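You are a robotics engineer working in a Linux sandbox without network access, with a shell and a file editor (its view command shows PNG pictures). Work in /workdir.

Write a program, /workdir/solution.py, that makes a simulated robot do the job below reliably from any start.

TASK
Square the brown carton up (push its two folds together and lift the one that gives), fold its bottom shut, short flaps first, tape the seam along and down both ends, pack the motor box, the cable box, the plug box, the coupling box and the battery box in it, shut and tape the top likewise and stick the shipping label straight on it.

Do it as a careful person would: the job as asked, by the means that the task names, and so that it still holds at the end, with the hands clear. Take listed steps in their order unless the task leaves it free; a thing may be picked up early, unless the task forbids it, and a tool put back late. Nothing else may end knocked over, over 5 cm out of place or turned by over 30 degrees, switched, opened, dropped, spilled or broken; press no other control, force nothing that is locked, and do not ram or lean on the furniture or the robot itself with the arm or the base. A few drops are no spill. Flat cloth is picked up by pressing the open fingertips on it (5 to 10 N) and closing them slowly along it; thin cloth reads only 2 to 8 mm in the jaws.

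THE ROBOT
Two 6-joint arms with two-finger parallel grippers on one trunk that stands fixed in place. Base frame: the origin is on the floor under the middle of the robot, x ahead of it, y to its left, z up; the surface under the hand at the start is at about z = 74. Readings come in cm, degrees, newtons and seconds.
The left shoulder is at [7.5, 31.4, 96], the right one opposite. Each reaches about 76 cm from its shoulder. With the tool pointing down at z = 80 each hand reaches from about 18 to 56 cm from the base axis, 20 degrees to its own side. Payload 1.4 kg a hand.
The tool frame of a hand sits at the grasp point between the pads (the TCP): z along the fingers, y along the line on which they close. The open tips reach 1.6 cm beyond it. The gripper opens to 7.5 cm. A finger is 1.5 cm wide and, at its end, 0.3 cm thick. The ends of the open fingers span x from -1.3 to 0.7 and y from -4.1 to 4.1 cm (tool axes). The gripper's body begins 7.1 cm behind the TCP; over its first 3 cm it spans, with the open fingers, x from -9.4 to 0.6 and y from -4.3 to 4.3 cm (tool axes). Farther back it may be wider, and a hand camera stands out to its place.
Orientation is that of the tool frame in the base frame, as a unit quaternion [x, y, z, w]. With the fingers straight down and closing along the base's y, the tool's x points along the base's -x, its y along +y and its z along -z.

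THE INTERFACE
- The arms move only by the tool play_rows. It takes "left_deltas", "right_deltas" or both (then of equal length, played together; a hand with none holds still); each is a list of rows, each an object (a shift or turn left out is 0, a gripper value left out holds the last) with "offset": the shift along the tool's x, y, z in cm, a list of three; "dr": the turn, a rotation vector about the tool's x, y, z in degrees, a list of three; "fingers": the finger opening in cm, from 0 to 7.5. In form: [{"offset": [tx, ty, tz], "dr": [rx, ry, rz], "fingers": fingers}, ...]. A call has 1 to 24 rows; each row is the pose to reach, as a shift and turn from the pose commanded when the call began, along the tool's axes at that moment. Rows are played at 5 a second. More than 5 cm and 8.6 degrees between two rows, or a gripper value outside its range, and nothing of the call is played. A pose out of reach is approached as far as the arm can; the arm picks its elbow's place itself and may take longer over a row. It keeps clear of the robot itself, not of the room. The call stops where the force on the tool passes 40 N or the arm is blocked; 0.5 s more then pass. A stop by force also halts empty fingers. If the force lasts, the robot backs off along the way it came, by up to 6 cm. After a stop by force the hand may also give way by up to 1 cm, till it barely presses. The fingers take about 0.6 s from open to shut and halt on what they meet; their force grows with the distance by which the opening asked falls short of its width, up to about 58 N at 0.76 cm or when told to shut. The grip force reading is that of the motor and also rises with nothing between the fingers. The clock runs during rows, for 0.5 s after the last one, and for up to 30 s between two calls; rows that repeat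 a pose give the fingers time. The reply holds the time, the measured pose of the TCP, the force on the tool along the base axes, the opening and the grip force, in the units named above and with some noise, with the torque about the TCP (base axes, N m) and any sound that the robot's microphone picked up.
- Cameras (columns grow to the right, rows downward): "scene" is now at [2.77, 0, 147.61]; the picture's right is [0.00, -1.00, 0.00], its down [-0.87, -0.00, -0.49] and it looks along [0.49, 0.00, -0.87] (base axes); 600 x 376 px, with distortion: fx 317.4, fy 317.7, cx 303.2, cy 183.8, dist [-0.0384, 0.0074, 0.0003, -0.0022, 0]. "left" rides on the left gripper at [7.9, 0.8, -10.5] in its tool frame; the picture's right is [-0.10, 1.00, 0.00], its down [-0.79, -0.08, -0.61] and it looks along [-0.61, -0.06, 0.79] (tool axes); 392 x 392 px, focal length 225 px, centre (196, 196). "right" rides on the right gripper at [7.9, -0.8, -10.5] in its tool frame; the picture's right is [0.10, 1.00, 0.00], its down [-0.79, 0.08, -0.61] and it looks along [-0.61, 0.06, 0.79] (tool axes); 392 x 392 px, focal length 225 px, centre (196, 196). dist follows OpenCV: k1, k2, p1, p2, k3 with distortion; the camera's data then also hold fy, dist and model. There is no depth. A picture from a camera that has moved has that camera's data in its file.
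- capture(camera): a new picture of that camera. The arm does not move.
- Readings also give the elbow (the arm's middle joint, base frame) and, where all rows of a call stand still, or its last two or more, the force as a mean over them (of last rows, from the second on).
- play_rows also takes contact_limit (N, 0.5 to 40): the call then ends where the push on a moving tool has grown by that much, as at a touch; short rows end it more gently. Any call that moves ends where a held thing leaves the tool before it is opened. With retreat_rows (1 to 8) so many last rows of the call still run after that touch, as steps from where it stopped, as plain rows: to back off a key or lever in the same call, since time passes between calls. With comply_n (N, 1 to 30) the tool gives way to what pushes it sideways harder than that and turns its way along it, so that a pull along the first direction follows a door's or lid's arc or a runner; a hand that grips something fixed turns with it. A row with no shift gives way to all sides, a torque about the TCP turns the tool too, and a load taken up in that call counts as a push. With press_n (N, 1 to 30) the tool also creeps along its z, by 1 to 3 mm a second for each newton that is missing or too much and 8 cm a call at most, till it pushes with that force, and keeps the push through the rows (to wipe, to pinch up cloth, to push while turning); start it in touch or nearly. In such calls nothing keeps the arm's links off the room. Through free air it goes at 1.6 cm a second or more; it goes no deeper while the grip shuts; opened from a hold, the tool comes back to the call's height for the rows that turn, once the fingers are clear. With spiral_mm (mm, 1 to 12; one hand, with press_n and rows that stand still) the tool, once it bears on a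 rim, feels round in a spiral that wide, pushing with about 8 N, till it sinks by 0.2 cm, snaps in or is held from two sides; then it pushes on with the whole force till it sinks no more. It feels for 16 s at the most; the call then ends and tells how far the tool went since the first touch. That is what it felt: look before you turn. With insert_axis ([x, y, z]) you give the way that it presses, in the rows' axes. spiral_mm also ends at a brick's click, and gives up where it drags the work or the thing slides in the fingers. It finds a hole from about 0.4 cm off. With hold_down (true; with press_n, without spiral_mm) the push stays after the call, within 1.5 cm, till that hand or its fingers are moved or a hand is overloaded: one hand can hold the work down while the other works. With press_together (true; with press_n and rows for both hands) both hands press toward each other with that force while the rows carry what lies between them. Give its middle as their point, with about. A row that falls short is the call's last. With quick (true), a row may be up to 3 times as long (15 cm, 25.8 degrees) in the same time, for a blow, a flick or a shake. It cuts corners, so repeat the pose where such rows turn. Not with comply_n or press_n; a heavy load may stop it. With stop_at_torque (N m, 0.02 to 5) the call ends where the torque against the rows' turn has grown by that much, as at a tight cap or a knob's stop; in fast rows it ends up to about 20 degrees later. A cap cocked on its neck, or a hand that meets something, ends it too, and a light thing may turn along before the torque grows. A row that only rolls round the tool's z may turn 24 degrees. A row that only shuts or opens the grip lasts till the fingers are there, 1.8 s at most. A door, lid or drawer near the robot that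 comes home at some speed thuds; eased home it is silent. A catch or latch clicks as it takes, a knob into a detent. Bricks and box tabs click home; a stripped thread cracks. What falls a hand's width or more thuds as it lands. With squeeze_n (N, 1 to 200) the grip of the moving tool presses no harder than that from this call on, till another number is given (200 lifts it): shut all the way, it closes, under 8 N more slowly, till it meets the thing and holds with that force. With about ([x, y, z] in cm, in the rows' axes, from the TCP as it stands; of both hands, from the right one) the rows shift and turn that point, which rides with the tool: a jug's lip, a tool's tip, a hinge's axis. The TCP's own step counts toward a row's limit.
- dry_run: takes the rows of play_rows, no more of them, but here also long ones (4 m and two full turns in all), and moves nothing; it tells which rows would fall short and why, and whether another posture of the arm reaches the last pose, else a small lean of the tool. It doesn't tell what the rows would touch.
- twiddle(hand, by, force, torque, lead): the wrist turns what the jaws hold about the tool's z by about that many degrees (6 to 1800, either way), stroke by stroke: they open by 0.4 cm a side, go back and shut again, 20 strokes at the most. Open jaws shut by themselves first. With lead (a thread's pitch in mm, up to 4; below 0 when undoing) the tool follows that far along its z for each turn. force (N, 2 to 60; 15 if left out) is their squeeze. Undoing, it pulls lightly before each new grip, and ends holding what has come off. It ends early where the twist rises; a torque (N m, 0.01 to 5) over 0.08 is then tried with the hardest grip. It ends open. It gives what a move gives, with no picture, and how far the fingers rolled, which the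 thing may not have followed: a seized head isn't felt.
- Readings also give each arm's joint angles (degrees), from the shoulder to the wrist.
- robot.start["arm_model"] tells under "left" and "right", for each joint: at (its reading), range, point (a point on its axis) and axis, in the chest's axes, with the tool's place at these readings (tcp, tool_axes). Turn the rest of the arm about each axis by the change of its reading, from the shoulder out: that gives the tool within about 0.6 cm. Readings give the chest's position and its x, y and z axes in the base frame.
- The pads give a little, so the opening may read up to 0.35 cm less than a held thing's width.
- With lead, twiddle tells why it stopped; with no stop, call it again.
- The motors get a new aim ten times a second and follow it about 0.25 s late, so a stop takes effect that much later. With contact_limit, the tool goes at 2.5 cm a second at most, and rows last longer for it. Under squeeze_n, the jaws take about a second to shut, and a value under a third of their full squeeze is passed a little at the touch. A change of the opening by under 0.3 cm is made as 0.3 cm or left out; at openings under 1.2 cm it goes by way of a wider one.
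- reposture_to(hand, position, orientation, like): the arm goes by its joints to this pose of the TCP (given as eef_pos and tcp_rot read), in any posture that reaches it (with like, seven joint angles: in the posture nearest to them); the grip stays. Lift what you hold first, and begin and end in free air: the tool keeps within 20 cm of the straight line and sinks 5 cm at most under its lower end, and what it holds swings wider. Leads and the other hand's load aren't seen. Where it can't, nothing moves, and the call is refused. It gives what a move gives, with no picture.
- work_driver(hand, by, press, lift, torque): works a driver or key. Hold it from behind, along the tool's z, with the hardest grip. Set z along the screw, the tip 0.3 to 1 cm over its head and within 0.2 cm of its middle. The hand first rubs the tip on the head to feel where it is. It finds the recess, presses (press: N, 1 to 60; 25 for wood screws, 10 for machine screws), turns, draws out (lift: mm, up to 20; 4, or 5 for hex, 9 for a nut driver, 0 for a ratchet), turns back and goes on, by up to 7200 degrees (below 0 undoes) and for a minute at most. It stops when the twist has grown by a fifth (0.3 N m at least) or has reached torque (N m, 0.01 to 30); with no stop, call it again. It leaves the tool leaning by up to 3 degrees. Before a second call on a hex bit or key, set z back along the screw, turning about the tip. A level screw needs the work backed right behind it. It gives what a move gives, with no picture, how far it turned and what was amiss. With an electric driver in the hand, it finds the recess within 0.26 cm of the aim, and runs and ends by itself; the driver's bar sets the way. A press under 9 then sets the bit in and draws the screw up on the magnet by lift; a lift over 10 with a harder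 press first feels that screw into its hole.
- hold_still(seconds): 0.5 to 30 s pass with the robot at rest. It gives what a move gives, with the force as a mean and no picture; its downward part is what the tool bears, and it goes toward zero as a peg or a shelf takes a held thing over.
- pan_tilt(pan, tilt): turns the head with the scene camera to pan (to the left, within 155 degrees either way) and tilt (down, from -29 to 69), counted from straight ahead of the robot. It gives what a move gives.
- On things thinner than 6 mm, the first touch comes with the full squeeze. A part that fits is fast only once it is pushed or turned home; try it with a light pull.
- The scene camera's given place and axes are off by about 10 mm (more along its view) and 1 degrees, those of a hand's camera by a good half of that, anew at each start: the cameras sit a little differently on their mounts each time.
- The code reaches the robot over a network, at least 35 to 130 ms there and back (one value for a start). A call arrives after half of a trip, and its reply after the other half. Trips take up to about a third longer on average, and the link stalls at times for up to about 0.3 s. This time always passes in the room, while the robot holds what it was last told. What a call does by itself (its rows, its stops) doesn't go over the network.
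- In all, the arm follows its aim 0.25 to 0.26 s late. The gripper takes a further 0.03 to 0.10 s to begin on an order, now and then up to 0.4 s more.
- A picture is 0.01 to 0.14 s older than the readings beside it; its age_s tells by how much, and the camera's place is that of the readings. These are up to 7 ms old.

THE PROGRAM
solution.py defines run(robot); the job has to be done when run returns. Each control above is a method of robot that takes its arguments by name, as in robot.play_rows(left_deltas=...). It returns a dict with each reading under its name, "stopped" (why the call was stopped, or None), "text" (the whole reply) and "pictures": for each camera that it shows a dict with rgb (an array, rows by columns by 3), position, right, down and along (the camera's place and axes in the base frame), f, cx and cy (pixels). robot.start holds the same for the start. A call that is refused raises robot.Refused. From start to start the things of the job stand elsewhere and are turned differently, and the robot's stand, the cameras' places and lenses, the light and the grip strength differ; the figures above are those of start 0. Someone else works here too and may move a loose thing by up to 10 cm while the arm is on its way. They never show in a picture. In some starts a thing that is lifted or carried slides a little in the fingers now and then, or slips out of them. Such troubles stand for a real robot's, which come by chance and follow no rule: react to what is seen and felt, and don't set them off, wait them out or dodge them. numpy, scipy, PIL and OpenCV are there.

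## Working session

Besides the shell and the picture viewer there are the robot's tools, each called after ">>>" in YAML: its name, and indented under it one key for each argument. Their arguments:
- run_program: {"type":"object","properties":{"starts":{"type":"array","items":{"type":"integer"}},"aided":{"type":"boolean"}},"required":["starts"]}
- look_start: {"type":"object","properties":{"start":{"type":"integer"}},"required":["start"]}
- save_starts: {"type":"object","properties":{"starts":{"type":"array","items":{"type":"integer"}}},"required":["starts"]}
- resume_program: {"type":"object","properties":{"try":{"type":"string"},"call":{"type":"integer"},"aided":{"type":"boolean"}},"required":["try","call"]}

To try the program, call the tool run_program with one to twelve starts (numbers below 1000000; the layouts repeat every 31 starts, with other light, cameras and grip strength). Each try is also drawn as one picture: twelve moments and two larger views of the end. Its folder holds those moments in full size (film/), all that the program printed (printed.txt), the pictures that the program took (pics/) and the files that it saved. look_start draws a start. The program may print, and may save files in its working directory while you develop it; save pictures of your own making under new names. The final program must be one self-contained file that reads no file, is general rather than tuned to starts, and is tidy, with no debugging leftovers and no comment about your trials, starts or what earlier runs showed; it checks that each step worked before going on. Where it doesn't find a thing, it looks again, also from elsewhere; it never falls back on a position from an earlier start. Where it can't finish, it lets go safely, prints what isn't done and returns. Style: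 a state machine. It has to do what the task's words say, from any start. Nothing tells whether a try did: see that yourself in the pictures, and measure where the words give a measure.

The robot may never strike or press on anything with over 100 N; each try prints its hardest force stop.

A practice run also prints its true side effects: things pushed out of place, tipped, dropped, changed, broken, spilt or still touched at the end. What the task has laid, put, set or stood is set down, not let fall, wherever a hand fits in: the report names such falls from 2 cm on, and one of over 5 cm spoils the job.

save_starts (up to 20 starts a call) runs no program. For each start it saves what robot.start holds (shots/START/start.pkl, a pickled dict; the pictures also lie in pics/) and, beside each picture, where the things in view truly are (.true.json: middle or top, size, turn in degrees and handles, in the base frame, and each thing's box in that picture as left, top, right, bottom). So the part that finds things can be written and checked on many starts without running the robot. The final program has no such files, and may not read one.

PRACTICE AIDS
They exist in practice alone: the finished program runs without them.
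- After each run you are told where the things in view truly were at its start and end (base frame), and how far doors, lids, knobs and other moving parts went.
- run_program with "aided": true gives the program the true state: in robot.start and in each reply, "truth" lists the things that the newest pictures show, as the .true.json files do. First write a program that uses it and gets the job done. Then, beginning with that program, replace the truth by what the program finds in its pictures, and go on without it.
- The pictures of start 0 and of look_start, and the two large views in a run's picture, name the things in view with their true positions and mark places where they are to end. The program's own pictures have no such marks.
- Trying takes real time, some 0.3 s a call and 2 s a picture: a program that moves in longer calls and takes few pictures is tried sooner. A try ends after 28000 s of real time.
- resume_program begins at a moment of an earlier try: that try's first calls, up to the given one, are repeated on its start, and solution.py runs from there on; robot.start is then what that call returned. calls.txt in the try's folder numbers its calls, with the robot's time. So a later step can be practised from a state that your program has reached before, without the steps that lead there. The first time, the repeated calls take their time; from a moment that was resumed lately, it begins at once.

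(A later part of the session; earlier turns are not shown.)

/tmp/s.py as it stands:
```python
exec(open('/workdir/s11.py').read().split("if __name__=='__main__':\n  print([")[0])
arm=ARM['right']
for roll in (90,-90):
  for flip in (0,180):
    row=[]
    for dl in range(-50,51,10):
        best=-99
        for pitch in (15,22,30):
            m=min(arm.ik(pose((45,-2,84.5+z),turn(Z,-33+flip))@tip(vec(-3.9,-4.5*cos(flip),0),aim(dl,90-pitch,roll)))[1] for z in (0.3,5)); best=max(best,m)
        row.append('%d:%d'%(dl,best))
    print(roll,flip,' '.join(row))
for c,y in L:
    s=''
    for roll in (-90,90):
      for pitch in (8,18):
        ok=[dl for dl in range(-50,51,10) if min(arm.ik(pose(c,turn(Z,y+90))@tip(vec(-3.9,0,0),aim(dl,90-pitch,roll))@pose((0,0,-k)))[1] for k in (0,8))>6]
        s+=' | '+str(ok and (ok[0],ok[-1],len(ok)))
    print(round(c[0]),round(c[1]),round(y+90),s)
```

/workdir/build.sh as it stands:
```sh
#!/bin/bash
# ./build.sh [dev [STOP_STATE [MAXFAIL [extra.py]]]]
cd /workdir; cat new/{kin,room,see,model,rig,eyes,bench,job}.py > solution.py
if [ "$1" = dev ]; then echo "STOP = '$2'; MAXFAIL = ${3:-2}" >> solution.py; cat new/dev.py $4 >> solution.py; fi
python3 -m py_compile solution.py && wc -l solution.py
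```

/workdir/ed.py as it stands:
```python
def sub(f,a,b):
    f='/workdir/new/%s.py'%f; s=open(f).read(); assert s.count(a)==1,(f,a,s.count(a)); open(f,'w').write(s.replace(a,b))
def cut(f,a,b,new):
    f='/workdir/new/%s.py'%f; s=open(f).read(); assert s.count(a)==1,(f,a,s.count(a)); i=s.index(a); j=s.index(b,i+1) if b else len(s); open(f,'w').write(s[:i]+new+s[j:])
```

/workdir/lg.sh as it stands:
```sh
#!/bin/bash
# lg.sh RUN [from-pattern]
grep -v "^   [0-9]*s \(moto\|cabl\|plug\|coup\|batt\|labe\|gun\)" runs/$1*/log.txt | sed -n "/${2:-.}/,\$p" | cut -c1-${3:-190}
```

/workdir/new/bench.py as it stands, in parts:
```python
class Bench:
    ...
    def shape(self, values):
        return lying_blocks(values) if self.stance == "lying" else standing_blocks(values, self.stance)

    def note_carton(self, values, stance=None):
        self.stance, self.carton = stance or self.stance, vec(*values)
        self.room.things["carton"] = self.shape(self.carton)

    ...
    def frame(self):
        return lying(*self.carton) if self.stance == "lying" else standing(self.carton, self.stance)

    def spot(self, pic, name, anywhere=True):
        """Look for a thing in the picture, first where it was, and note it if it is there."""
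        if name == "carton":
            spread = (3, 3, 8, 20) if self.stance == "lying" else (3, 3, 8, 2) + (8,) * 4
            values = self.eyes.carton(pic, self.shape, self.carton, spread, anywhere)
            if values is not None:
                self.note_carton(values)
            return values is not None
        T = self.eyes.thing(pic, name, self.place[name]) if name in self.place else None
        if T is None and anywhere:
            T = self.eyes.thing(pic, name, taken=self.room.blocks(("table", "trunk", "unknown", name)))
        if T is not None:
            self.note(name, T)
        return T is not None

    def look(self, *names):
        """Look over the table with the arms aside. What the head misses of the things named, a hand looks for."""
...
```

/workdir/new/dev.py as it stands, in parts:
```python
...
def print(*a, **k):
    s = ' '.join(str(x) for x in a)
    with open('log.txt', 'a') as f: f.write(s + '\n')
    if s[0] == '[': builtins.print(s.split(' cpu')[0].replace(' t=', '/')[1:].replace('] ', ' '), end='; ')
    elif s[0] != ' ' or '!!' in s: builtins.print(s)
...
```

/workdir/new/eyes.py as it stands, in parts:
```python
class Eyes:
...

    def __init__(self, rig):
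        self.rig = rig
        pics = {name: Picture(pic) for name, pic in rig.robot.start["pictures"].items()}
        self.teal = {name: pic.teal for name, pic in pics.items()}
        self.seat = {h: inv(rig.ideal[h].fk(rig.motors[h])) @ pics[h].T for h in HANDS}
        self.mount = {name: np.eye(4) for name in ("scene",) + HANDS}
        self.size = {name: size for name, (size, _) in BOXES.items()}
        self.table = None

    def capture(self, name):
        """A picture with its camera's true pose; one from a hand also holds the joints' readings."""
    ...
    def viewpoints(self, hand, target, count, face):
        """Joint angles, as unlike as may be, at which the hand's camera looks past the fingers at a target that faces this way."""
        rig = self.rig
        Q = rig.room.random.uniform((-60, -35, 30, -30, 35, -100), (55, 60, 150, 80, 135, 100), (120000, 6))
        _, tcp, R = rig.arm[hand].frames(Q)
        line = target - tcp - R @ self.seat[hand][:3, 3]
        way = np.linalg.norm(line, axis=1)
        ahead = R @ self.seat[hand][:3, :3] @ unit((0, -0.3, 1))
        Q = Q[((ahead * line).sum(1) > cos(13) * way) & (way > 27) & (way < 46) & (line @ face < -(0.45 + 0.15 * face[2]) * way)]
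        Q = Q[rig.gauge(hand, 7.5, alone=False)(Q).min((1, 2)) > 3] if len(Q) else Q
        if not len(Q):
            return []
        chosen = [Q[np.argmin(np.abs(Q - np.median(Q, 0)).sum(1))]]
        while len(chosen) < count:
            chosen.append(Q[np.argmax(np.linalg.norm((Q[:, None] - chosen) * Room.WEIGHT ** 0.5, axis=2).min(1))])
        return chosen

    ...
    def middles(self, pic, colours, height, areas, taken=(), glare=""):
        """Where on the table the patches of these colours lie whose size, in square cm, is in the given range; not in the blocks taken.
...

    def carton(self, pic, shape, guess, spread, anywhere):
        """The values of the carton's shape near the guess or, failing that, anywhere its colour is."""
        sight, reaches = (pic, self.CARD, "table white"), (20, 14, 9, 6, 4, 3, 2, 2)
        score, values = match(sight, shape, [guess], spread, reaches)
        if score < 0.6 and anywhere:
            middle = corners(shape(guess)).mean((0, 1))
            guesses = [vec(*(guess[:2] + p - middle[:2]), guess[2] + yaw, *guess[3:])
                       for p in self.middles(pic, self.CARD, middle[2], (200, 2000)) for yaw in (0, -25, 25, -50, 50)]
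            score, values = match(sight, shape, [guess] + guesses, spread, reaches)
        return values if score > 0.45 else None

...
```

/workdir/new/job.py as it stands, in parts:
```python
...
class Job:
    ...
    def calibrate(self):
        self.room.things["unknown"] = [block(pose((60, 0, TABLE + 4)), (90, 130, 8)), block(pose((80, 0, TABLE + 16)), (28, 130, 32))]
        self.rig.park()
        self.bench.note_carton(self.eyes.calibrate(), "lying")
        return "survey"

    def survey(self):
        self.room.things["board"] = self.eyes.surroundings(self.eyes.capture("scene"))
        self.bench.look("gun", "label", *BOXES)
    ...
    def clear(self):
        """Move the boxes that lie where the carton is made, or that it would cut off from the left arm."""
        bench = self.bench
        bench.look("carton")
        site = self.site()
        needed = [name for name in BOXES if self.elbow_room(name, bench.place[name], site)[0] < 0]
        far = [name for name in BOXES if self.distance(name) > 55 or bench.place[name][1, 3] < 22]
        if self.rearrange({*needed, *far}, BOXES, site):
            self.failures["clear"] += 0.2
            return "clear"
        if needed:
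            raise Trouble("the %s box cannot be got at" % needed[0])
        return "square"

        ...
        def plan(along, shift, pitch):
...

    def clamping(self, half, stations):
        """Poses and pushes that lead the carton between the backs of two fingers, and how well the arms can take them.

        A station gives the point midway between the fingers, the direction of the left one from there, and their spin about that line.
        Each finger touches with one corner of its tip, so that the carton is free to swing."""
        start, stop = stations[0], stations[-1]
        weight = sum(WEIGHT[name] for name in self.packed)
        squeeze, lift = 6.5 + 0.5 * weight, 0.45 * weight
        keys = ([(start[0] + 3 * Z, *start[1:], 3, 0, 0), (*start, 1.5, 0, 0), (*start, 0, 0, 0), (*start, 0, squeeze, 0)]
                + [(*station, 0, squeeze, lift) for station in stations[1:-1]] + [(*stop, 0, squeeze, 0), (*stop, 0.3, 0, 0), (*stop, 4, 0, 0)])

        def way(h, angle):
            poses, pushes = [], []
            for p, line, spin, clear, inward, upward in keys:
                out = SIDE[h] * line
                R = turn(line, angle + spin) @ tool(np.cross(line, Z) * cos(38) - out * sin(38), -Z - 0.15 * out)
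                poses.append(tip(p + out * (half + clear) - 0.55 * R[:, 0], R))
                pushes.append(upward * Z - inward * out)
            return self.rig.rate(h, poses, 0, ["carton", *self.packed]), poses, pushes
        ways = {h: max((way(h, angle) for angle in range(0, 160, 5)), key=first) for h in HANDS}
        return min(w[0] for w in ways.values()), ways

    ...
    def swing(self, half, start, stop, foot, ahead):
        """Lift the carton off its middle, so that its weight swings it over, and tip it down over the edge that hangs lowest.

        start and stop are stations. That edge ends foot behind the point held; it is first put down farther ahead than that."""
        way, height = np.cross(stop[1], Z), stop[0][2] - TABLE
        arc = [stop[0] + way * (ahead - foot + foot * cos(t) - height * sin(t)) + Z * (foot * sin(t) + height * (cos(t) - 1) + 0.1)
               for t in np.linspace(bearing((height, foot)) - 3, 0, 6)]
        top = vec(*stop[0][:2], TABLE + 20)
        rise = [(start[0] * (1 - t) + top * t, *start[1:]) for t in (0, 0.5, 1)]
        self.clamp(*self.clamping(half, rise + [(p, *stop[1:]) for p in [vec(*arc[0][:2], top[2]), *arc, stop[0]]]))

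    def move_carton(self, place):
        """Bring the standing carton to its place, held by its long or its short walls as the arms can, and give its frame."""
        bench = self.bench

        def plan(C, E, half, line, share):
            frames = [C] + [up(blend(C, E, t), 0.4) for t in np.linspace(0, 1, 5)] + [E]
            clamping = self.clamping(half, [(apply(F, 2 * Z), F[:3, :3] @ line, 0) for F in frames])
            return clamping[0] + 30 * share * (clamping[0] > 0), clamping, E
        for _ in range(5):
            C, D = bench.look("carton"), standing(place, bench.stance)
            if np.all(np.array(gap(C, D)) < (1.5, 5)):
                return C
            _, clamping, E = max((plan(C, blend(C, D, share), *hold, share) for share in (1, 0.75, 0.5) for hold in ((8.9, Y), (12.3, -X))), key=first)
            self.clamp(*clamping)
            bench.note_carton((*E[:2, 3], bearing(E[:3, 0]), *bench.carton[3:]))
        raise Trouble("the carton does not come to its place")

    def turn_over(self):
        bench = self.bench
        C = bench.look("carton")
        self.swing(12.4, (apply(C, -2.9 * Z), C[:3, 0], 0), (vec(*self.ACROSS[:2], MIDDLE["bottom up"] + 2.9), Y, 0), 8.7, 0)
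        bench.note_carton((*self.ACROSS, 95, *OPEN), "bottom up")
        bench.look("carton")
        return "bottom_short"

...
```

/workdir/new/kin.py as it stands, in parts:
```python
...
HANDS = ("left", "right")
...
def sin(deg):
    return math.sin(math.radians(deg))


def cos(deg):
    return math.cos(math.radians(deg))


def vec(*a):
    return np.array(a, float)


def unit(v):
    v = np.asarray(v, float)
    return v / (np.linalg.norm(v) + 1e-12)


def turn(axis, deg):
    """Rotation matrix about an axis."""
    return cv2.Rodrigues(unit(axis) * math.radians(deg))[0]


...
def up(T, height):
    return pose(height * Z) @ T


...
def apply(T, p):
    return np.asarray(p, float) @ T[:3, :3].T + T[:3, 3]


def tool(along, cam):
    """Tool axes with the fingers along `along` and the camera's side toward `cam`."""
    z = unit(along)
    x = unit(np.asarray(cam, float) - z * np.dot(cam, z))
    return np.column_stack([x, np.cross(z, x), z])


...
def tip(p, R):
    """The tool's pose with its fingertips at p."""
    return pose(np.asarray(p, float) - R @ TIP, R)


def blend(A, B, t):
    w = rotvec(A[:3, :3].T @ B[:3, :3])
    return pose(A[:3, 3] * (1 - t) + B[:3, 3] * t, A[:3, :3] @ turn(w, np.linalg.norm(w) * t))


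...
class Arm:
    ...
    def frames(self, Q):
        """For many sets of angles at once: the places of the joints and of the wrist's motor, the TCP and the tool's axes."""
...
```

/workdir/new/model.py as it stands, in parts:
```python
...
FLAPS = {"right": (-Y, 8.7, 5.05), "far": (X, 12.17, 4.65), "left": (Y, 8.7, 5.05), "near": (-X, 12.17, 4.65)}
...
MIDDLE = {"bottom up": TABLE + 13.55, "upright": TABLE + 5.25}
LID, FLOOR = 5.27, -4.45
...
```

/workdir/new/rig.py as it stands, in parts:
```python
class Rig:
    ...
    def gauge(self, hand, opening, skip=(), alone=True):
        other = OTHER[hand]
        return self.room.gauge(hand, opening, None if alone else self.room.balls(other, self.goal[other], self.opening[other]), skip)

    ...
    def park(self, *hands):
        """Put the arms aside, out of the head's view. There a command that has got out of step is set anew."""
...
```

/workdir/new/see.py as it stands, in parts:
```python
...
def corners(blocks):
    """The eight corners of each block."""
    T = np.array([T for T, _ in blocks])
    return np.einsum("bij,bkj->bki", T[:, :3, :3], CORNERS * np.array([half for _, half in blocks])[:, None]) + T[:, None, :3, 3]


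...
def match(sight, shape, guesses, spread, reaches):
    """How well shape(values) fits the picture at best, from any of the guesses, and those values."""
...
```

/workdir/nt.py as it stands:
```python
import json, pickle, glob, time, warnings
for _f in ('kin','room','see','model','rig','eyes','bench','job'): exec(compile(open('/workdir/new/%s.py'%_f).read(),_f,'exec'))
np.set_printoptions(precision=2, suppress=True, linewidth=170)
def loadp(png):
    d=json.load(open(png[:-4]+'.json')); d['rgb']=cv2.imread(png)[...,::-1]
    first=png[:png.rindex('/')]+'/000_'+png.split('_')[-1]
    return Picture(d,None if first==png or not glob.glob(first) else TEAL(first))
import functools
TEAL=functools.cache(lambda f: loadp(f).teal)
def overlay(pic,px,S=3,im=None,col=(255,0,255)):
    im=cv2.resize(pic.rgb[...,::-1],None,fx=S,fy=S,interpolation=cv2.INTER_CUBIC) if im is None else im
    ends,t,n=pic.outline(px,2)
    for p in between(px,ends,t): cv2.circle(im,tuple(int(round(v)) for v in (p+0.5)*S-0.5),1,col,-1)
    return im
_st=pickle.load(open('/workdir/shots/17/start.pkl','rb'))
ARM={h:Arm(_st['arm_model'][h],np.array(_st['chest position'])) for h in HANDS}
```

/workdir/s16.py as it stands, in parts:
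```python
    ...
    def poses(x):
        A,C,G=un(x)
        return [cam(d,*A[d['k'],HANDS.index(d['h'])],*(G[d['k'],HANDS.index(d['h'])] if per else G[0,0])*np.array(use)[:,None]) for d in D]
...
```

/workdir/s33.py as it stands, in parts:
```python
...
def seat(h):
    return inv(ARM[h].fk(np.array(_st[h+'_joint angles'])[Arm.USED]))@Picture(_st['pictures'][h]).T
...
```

>>> resume_program:
  try: "113_start38"
  call: 175
  aided: true

```text
start 38: the program ran to its end; ended at 399 s after 67 calls; force stops 0; side effects: pk carton front bottom is still touched; picture: runs/115_start38/film.png
truly, at the start (base frame, cm): brown carton middle [49.9, 11.3, 74.2], turned -105.0 degrees; motor box middle [30.9, 48.3, 76.1], turned 88.0 degrees; brown carton inside top [45.6, 12.5, 82.8], turned -105.0 degrees; cable box middle [42.6, 48.2, 75.8], turned -124.0 degrees; plug box middle [70.8, 36.2, 75.6], turned 92.0 degrees; coupling box middle [72.4, 18.5, 76.0], turned 102.0 degrees; battery box middle [64.1, 27.1, 75.3], turned 130.0 degrees; shipping label middle [71.2, -26.2, 81.5], turned -102.0 degrees; brown carton back bottom flap middle [36.5, -2.7, 75.2], turned to 0.0 degrees (shut 90.0, open 0.0); brown carton back wall middle [45.6, -5.1, 75.2], turned to 178.0 degrees (shut 90.0, open 0.0); brown carton front bottom flap middle [40.8, 13.7, 74.2], turned to 0.0 degrees (shut 90.0, open 0.0); brown carton left bottom flap middle [42.1, 17.0, 74.9], turned to 0.0 degrees (shut 90.0, open 0.0); brown carton back top flap middle [54.6, -7.5, 75.2], turned to 0.0 degrees (shut 90.0, open 0.0); brown carton left wall middle [50.8, 14.7, 74.9], turned to 2.0 degrees (shut 90.0, open 0.0); brown carton front top flap middle [59.0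, 9.0, 74.2], turned to 0.0 degrees (shut 90.0, open 0.0); brown carton left top flap middle [59.5, 12.5, 74.9], turned to 0.0 degrees (shut 90.0, open 0.0)
truly, at the end (base frame, cm): brown carton middle [38.7, -2.1, 87.6], turned -55.0 degrees; motor box middle [30.9, 48.3, 76.1], turned 88.0 degrees; brown carton inside top [45.8, 2.9, 92.1], turned -55.0 degrees; cable box middle [42.6, 48.2, 75.8], turned -124.0 degrees; plug box middle [58.2, 35.3, 75.6], turned 92.0 degrees; coupling box middle [33.7, 63.8, 76.0], turned 142.0 degrees; battery box middle [56.9, 50.0, 75.3], turned 113.0 degrees; shipping label middle [71.2, -26.2, 81.5], turned -102.0 degrees; brown carton left bottom flap middle [40.4, 9.3, 96.6], turned to 0.4 degrees (shut 90.0, open 0.0); brown carton front bottom flap middle [38.7, -2.0, 97.0], turned to 1.0 degrees (shut 90.0, open 0.0); brown carton left wall middle [40.4, 9.4, 87.6], turned to 63.8 degrees (shut 90.0, open 0.0); brown carton right bottom flap middle [54.1, -10.7, 96.6], turned to -0.2 degrees (shut 90.0, open 0.0); brown carton right wall middle [54.1, -10.7, 87.6], turned to 63.8 degrees (shut 90.0, open 0.0); brown carton back bottom flap middle [55.8, 0.7, 97.0], turned to 0.0 degrees (shut 90.0, open 0.0); brown carton left top flap middle [40.4, 9.4, 78.7], turned to 0.0 degrees (shut 90.0, open 0.0); brown carton back wall middle [55.8, 0.7, 87.6], turned to 116.2 degrees (shut 90.0, open 0.0)
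truly, parts that move: brown carton back bottom flap turns from 90 (shut) to 0 (open) degrees: 0 at the start, 0 to 0 on the way, 0 at the end; brown carton back wall turns from 90 (shut) to 0 (open) degrees: 178 at the start, 96.7 to 178 on the way, 116.2 at the end; brown carton front bottom flap turns from 90 (shut) to 0 (open) degrees: 0 at the start, 0 to 1.1 on the way, 1 at the end; brown carton left bottom flap turns from 90 (shut) to 0 (open) degrees: 0 at the start, 0 to 0.4 on the way, 0.4 at the end; brown carton back top flap turns from 90 (shut) to 0 (open) degrees: 0 at the start, 0 to 0 on the way, 0 at the end; brown carton left wall turns from 90 (shut) to 0 (open) degrees: 2 at the start, 2 to 83.3 on the way, 63.8 at the end; brown carton front top flap turns from 90 (shut) to 0 (open) degrees: 0 at the start, 0 to 0.3 on the way, 0.3 at the end; brown carton left top flap turns from 90 (shut) to 0 (open) degrees: 0 at the start, 0 to 0 on the way, 0 at the end
176/288 bottom_short; 242/399 bottom_long;
```

```bash
cd /workdir; ./lg.sh 115_start38 "" 220
```

```text
[176 t=288] bottom_short cpu0
   177s carton [ 42   0 -89  96   3  -1   5   4] e[-0.3  0.1 -0.1] -0 tilt0 th83  q0.77
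    left 40
    right 35
   185 up (32, 0.15, 0, 6.5) th82 [12.2  0.1 -3.3] [-12.3  -0.3  -3. ] z[ -1.  -0. -57.]
   188 far th82 [12.1 -0.  -3.2] [-12.1  -0.5  -2.9] z[ -3.   1. -57.]
   191 far th82 [12.1  0.  -3.3] [-12.2  -0.4  -3. ] z[ -4.   1. -57.]
   194 far th81 [12.1  0.1 -3.3] [-12.1  -0.5  -2.9] z[ -4.  -1. -57.]
   197 far th81 [12.1  0.  -3.3] [-12.2  -0.5  -2.9] z[ -5.   0. -57.]
   202s carton [ 42   1 -88  99   4  -1   5   4] e[-0.3  0.1 -0.1] -0 tilt0 th80  q0.79
    left 40
    right 35
   211 up (32, 0.28, 0, 6.5) th80 [12.3 -0.1 -3.1] [-12.2  -0.6  -2.8] z[ -8.  -1. -57.]
   214 far th80 [12.2 -0.2 -3.1] [-12.1  -0.7  -2.8] z[ -9.   0. -57.]
   217 far th80 [12.2 -0.2 -3.1] [-12.1  -0.7  -2.8] z[ -9.   1. -57.]
   220 far th79 [12.2 -0.2 -3. ] [-12.1  -0.7  -2.8] z[-10.   1. -56.]
   223 far th79 [12.2 -0.2 -2.9] [-12.1  -0.7  -2.7] z[-10.  -0. -56.]
   228s carton [ 42   1 -88 100   2   0   5   4] e[-0.3  0.  -0.1] -1 tilt0 th79  q0.77
    left 40
    right 30
   238 up (35, 0.15, 0, 6.5) th60 [12.2  0.5 -7. ] [-6.2 -8.4 -7.1] z[  0.   0. -57.]
   241 far th64 [12.   2.8 -7.5] [-4.5 -8.5 -7. ] z[  0.   0. -57.]
[242 t=399] bottom_long cpu7
```

```bash
cd /workdir; python3 - <<'E'
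from ed import *
sub('job', "def clamping(self, half, stations):", "def clamping(self, half, stations, cant=0.0):")
sub('job', """        Each finger touches with one corner of its tip, so that the carton is free to swing.\"\"\"""",
 """        Canted, each finger touches with one corner of its tip, so that the carton is free to swing. A steeper finger would slip.\"\"\"""")
sub('job', """tool(np.cross(line, Z) * cos(38) - out * sin(38), -Z - 0.15 * out)
                poses.append(tip(p + out * (half + clear) - 0.55 * R[:, 0], R))""", """tool(np.cross(line, Z) * cos(31) - out * sin(31), -Z - cant * out)
                poses.append(tip(p + out * (half + clear) - 0.55 * np.sign(cant) * R[:, 0], R))""")
sub('job', """*arc, stop[0]]]))""", """*arc, stop[0]]], 0.2))""")
sub('job', """(apply(C, -2.9 * Z), C[:3, 0], 0), (vec(*self.ACROSS[:2], MIDDLE["bottom up"] + 2.9), Y, 0), 8.7, 0)""", """(apply(C, -2.6 * Z), C[:3, 0], 0), (vec(*self.ACROSS[:2], MIDDLE["bottom up"] + 2.8), Y, 0), 8.7, 0)""")
sub('job', """            _, clamping, E = max((plan(C, blend(C, D, share), *hold, share) for share in (1, 0.75, 0.5) for hold in ((8.9, Y), (12.3, -X))), key=first)""",
"""            holds = (8.9, turn(Z, 90 - bench.carton[3]) @ Y), (12.3, -X)
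            _, clamping, E = max((plan(C, blend(C, D, share), *hold, share) for share in (1, 0.75, 0.5) for hold in holds), key=first)""")
E
python3 - <<'E'
import numpy as np
c=np.radians(80); print(np.array([-np.cos(c),np.sin(c)]), (-np.sin(np.radians(10)), np.cos(np.radians(10))))
E
cat dr.sh; cat dry.py | head -120
```

```text
[-0.17364818  0.98480775] (np.float64(-0.17364817766693033), np.float64(0.984807753012208))
#!/bin/bash
# dr.sh "layouts" flags
L=($1); A=(); B=(); for i in "${!L[@]}"; do if ((i%2)); then B+=(${L[$i]}); else A+=(${L[$i]}); fi; done
OMP_NUM_THREADS=1 python3 dry.py ${A[@]} $2 > /tmp/dry0.txt 2>&1 & OMP_NUM_THREADS=1 python3 dry.py ${B[@]} $2 > /tmp/dry1.txt 2>&1; wait
cat /tmp/dry0.txt /tmp/dry1.txt | (grep -q Traceback /tmp/dry[01].txt && tail -20 || sort -n) | cut -c1-220
"""kinematic dry run of the whole job on known layouts: python3 dry.py [layouts]"""
from nt import *
import sys
LAY=pickle.load(open('layouts.pkl','rb'))
class Robot:
    class Refused(Exception): pass
    def __init__(s,n): s.start=pickle.load(open(f'shots/{n}/start.pkl','rb')); s.t=0
LOG={}
def play(g,commands,fingers=None,**o):
    n=len(next(iter(commands.values()))); g.robot.t+=0.2*n+0.7*math.ceil(n/24)
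    for h in commands:
        g.sent[h]=commands[h][-1]; g.angles[h]=g.goal[h]; g.now[h]=g.arm[h].fk(g.goal[h])
        if fingers and h in fingers: g.opening[h]=fingers[h] if fingers[h] or 'squeeze_n' not in o else g.width
    g.motors=dict(g.sent)
_run=Rig.run
Rig.lag=lambda g,h: NONE
def run_(g,angles,*a,**k):
    for h,Q in angles.items():
        m=min(g.arm[h].ik(g.arm[h].fk(q))[1] for q in Q); LOG['m']=min(LOG.get('m',99),m)
        d=g.gauge(h,0,('carton','table','label')+tuple(BOXES)+('gun',))(np.array(Q)).min(); LOG['c']=min(LOG.get('c',99),d)
    QL,QR=(np.array(angles[h]) if h in angles else g.goal[h][None] for h in HANDS); LOG['a']=min(LOG.get('a',99),g.apart(QL,QR,0).min())
    return _run(g,angles,*a,**k)
Rig.run=run_; Rig.play=play; Rig.wait=lambda g,s: setattr(g.robot,'t',g.robot.t+s)
_park=Rig.park
def park(g,*h): g.unsure=set(); _park(g,*h)
Rig.park=park
_pick=Bench.pick
def pick(b,hand,name,grip,width,*a): b.rig.width=width or 0.0; LOG['x']=LOG.get('x','')+name[:3]+' '; _pick(b,hand,name,grip,width,*a); b.rig.width=0.3
Bench.pick=pick
_di=Job.draw_in
def di(j,name,path,goal):
    LOG['x']=LOG.get('x','')+'hook-%s(%d) '%(name[:3],2*len(path)-8); _di(j,name,path,goal)
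Job.draw_in=di
Eyes.capture=lambda e,n: None; Eyes.held=lambda e,h,n,g: g
Eyes.carton=lambda e,pic,shape,guess,*a: guess
exec(__import__('textwrap').dedent(open('new/job.py').read().split('    def tape(self):')[1].split('    def check_tape')[0].join(('    def tape(self):',''))).replace('< 0.6 for','< 0.9 for')); Job.tape=tape; Job.check_tape=lambda j: None
def main(n):
    L=LAY[n]; Eyes.calibrate=lambda e: vec(*L['carton'],2)
    def sur(e,pic):
        e.table=np.float32([(min(20,L['carton'][0]-12),-60),(99,-60),(99,58),(min(20,L['carton'][0]-12),58)]).reshape(-1,1,2); return [block(pose((max(v[0] for k,v in L.items() if 'box' in k)+21,10,89)),(24,45,30))]
    Eyes.surroundings=sur
    def thing(e,pic,name,near=None,taken=()):
        if near is not None: return near
        if name=='gun': return flat(*L.get('red tape gun',(L['carton'][0],L['carton'][1]-42,10)),GUN_HEIGHT)
        if name=='label': x,y,a=L.get('shipping label',(70,-35,-90)); return flat(x,y,a+90,LABEL_HEIGHT)
        x,y,a=L[name+' box']; s=e.size[name]; return box_pose((x,y,a+90*(s[0]<s[1])),s)
    Eyes.thing=thing
    r=Robot(n); j=Job(r); j.rig.width=0.3; out=''; t0=time.time(); seq=[]
    while j.state!='done' and not ('-c' in sys.argv and j.state=='square'):
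        st=j.state
        if not seq or seq[-1][0]!=st: LOG.clear(); seq.append([st,None])
        try: j.state=getattr(j,st)()
        except Trouble as e: out+=' FAIL %s: %s'%(st,e); seq[-1][1]=dict(LOG); break
        seq[-1][1]=dict(LOG)
        if j.failures[st]>=5: out+=' LOOP '+st; break
    bad=' '.join('%s(m%.0f c%.1f a%.1f)'%(s,l.get('m',99),l.get('c',99),l.get('a',99)) for s,l in seq if l.get('m',99)<3 or l.get('c',99)<-3 or l.get('a',99)<0 or '-v' in sys.argv)
    print(n,'%.0fs cpu %.0f'%(r.t,time.time()-t0),bad,'|',' / '.join(l.get('x','') for s,l in seq if s in('clear','pack')),out,flush=True)
if __name__=='__main__':
    for n in [int(a) for a in sys.argv[1:] if a[0]!='-'] or range(20): main(n)
```

```bash
cd /workdir; cat nt.py; cat > ck.py <<'E'
"""load a checkpointed Job offline: job = load('095_start34', 'tape_bottom')"""
from nt import *
import io, glob
def jobs(run):
    class U(pickle.Unpickler):
        def persistent_load(s, k): return None if k == 'robot' else globals()[k]
    out = []
    with open(glob.glob('runs/%s*/log3.pkl' % run)[0], 'rb') as f:
        while True:
            try: k, n, data = pickle.load(f)
            except EOFError: return out
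            out.append((n, U(io.BytesIO(data)).load()))
def load(run, state, i=0): return [j for n, j in jobs(run) if j.state == state or n == state][i]
E
./build.sh; cat > v1.py <<'E'
from ck import *
j=load('095_start34','tape_bottom'); b=j.bench; rig=j.rig; e=j.eyes
for stance in ('bottom up','upright'):
  b.note_carton((43.5,-3,-31,90,90,90,90,90),stance); top=up(b.frame(),LID)
  for h in HANDS: rig.goal[h]=rig.PARKED
  for hand,end in (('left','near'),('right','far'),('left','far')):
    out,distance,_=FLAPS[end]; target=apply(top,out*(distance+0.2)-2.5*Z); face=top[:3,:3]@out
    Q = rig.room.random.uniform((-60, -35, 30, -30, 35, -100), (55, 60, 150, 80, 135, 100), (120000, 6))
    Q2 = rig.room.random.uniform((-60, -35, 30, -60, 10, -110), (55, 70, 150, 85, 170, 110), (120000, 6))
    for QQ in (Q,Q2):
      _, tcp, R = rig.arm[hand].frames(QQ)
      line = target - tcp - R @ e.seat[hand][:3, 3]; way = np.linalg.norm(line, axis=1)
      ahead = R @ e.seat[hand][:3, :3] @ unit((0, -0.3, 1)); s=''
      for cone,near,f in ((13,27,.45),(13,20,.45),(20,20,.45),(20,20,.35),(20,20,.6)):
        q=QQ[((ahead * line).sum(1) > cos(cone) * way) & (way > near) & (way < 46) & (line @ face < -f * way)]
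        s+=' %d/%d'%((rig.gauge(hand,7.5,alone=False)(q).min((1,2))>3).sum() if len(q) else 0,len(q))
      print(stance,hand,end,s)
print(rig.arm['left'].lo, rig.arm['left'].hi)
E
python3 v1.py
```

```text
import json, pickle, glob, time, warnings
for _f in ('kin','room','see','model','rig','eyes','bench','job'): exec(compile(open('/workdir/new/%s.py'%_f).read(),_f,'exec'))
np.set_printoptions(precision=2, suppress=True, linewidth=170)
def loadp(png):
    d=json.load(open(png[:-4]+'.json')); d['rgb']=cv2.imread(png)[...,::-1]
    first=png[:png.rindex('/')]+'/000_'+png.split('_')[-1]
    return Picture(d,None if first==png or not glob.glob(first) else TEAL(first))
import functools
TEAL=functools.cache(lambda f: loadp(f).teal)
def overlay(pic,px,S=3,im=None,col=(255,0,255)):
    im=cv2.resize(pic.rgb[...,::-1],None,fx=S,fy=S,interpolation=cv2.INTER_CUBIC) if im is None else im
    ends,t,n=pic.outline(px,2)
    for p in between(px,ends,t): cv2.circle(im,tuple(int(round(v)) for v in (p+0.5)*S-0.5),1,col,-1)
    return im
_st=pickle.load(open('/workdir/shots/17/start.pkl','rb'))
ARM={h:Arm(_st['arm_model'][h],np.array(_st['chest position'])) for h in HANDS}
1859 solution.py
bottom up left near  178/202 289/321 709/833 794/928 490/600
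bottom up left near  187/298 250/380 543/868 643/979 355/644
bottom up right far  1/1 1/2 5/8 22/27 0/0
bottom up right far  4/4 4/6 20/28 48/64 6/7
bottom up left far  0/0 0/0 0/0 0/0 0/0
bottom up left far  0/0 0/0 0/0 0/0 0/0
upright left near  265/363 339/451 770/1085 965/1288 388/680
upright left near  146/392 192/455 471/1046 609/1206 254/736
upright right far  4/4 4/4 7/11 26/33 0/2
upright right far  2/3 3/8 9/19 36/62 0/3
upright left far  0/0 0/0 0/0 0/0 0/0
upright left far  0/0 0/0 0/0 0/0 0/0
[-147.84  -88.31    1.68  -88.94    2.05 -117.59] [173.16 117.69 174.68  87.06 178.05 118.41]
```

```bash
cd /workdir; cat >> v1.py <<'E'
hand='right'
for stance in ('bottom up','upright'):
  b.note_carton((43.5,-3,-31,90,90,90,90,90),stance); top=up(b.frame(),LID)
  out,distance,_=FLAPS['far']; target=apply(top,out*(distance+0.2)-2.5*Z); face=top[:3,:3]@out
  QQ = rig.room.random.uniform((-60, -35, 30, -60, 10, -110), (55, 70, 150, 85, 170, 110), (400000, 6))
  _, tcp, R = rig.arm[hand].frames(QQ)
  cam=tcp + R @ e.seat[hand][:3, 3]; line = target - cam; way = np.linalg.norm(line, axis=1)
  ahead = R @ e.seat[hand][:3, :3] @ unit((0, -0.3, 1))
  m=((ahead * line).sum(1) > cos(17) * way) & (way > 22) & (way < 46) & (line @ face < -0.45 * way)
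  g=rig.gauge(hand,7.5,alone=False)(QQ[m]).min((1,2))>3
  A=np.column_stack([QQ[m],cam[m],way[m],(line@face/way)[m]])[g]; print(len(A)); print(np.percentile(A,(0,25,50,75,100),axis=0).round(1))
E
python3 v1.py | tail -12
```

```text
48
[[ -24.4   17.9   31.1  -53.2   10.8 -109.5   51.7  -51.    85.4   22.5   -0.7]
 [ -13.6   31.1   57.8   20.2   17.3 -102.4   53.9  -41.9   91.    26.1   -0.6]
 [ -10.    40.    70.    60.5   23.3  -95.7   55.2  -36.8   95.2   28.    -0.5]
 [  -4.7   50.    98.7   71.6   34.3  -86.6   56.8  -33.9  100.6   33.5   -0.5]
 [   4.7   59.6  135.2   84.8   57.7  109.9   59.6  -27.2  109.7   43.1   -0.5]]
39
[[ -25.7   27.7   34.1  -43.    11.8 -109.9   52.2  -50.4   80.7   22.6   -0.7]
 [ -12.    38.5   51.9   35.5   29.8 -105.    54.2  -42.6   87.8   25.7   -0.6]
 [  -5.1   45.7   65.8   66.4   35.9  -94.7   55.8  -36.    91.4   30.7   -0.5]
 [  -1.5   52.9   85.7   74.5   39.8  -85.6   57.7  -33.3   95.5   34.3   -0.5]
 [  15.4   68.5  129.    84.    80.3  104.3   61.5  -21.8  106.1   42.5   -0.5]]
```

```bash
cd /workdir; python3 - <<'E'
from ed import *
cut('eyes', "        Q = rig.room.random.uniform((-60, -35, 30, -30, 35, -100)", "        if not len(Q):\n            return []", """        for low, high, cone in self.VIEWING:
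            Q = rig.room.random.uniform(low, high, (150000, 6))
            _, tcp, R = rig.arm[hand].frames(Q)
            line = target - tcp - R @ self.seat[hand][:3, 3]
            way = np.linalg.norm(line, axis=1)
            ahead = R @ self.seat[hand][:3, :3] @ unit((0, -0.3, 1))
            Q = Q[((ahead * line).sum(1) > cos(cone) * way) & (way > 26) & (way < 46) & (line @ face < -(0.45 + 0.15 * face[2]) * way)]
            Q = Q[rig.gauge(hand, 7.5, alone=False)(Q).min((1, 2)) > 3] if len(Q) else Q
            if len(Q) > 3 * count:
                break
""")
sub('eyes', """
    def __init__(self, rig):""", """
    # The joints' ranges for looking with a hand, and how far off its aim the target may lie: at ease, and failing that.
    VIEWING = (((-60, -35, 30, -30, 35, -100), (55, 60, 150, 80, 135, 100), 13), ((-50, -20, 30, -30, 12, -110), (50, 65, 140, 82, 120, 110), 21))

    def __init__(self, rig):""")
sub('eyes', """    def carton(self, pic, shape, guess, spread, anywhere):
        \"\"\"The values of the carton's shape near the guess or, failing that, anywhere its colour is.\"\"\"
        sight, reaches = (pic, self.CARD, "table white"), (20, 14, 9, 6, 4, 3, 2, 2)
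        score, values = match(sight, shape, [guess], spread, reaches)
        if score < 0.6 and anywhere:
            middle = corners(shape(guess)).mean((0, 1))
            guesses = [vec(*(guess[:2] + p - middle[:2]), guess[2] + yaw, *guess[3:])
                       for p in self.middles(pic, self.CARD, middle[2], (200, 2000)) for yaw in (0, -25, 25, -50, 50)]
            score, values = match(sight, shape, [guess] + guesses, spread, reaches)
""", """    def carton(self, pic, shape, guess, spread, angles):
        \"\"\"The values of the carton's shape near the guess or, failing that, with one of these corner angles anywhere its colour is.\"\"\"
        sight, reaches = (pic, self.CARD, "table white"), (20, 14, 9, 6, 4, 3, 2, 2)
        score, values = match(sight, shape, [guess], spread, reaches)
        if score < 0.62 and angles:
            guesses = [guess]
            for angle in angles:
                middle = corners(shape(vec(*guess[:3], angle, *guess[4:]))).mean((0, 1))
                guesses += [vec(*(guess[:2] + p - middle[:2]), guess[2] + yaw, angle, *guess[4:])
                            for p in self.middles(pic, self.CARD, middle[2], (200, 2000)) for yaw in (0, -25, 25, -50, 50)]
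            score, values = match(sight, shape, guesses, spread, reaches)
""")
sub('bench', """            spread = (3, 3, 8, 20) if self.stance == "lying" else (3, 3, 8, 2) + (8,) * 4
            values = self.eyes.carton(pic, self.shape, self.carton, spread, anywhere)
""", """            spread, angles = ((3, 3, 8, 20), (85, 45, 5)) if self.stance == "lying" else ((3, 3, 8, 2) + (8,) * 4, (self.carton[3],))
            values = self.eyes.carton(pic, self.shape, self.carton, spread, angles * anywhere)
""")
sub('job', """        rig.park()
        for corner in (87, 45, 5):
            bench.note_carton((*place, corner))
            if bench.spot(self.eyes.capture("scene"), "carton"):
                break
""", """        bench.look("carton")
""")
E
./build.sh; time ./dr.sh "0 1 2 3 4 5 6 7 8 9 10 11 12 13 14 15 16 17 18 19"
```

```text
1863 solution.py
0 817s cpu 26  | mot cab bat plu  / mot cab plu cou bat  
1 762s cpu 21  | cou cab  / mot cab plu cou bat  
2 813s cpu 22  | cab bat cou plu  / mot cab plu cou bat  
3 876s cpu 39  | plu mot bat hook-cab(4) hook-cou(14) cou  / mot cab cab plu cou bat  
4 840s cpu 29  | cou bat plu hook-cab(4) cab  / mot cab plu cou bat  
5 791s cpu 29  | plu cou bat  / mot cab plu cou bat  
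6 824s cpu 31 square(m2 c1.6 a18.9) | mot cou bat plu  / mot cab plu cou bat  
7 824s cpu 28  | bat hook-plu(14) hook-cou(6) cou  / mot cab plu plu cou bat  
8 836s cpu 26  | mot bat plu hook-cab(10) cab  / mot cab plu cou bat  
9 824s cpu 28  | cou cab bat  / mot cab plu plu cou bat  
10 819s cpu 25 square(m2 c4.6 a18.9) | cab cou plu bat  / mot cab plu cou bat  
11 835s cpu 36  | cou plu bat hook-cab(14) cab  / mot cab plu cou bat  
12 838s cpu 26 square(m1 c2.3 a18.9) | mot bat plu  / mot cab cab plu cou cou bat  
13 781s cpu 22  | plu bat  / mot cab plu cou bat  
14 804s cpu 23  | cou hook-plu(12) plu  / mot cab cab plu cou bat  
15 825s cpu 25 tape_bottom(m22 c-3.4 a2.3) tape_top(m21 c-3.4 a2.3) | cab plu  / mot mot cab plu cou bat bat  
16 819s cpu 25  | mot plu hook-bat(10) bat  / mot cab plu cou bat  
17 813s cpu 22  | plu cou cab bat  / mot cab plu cou bat  
18 803s cpu 23  | mot plu hook-bat(6) bat  / mot cab plu cou bat  
19 784s cpu 20  | cou bat plu  / mot cab plu cou bat  
real	4m33.565s
user	8m46.618s
sys	0m0.589s
```

```bash
cd /workdir; ./build.sh dev none 3
```

```text
1996 solution.py
```

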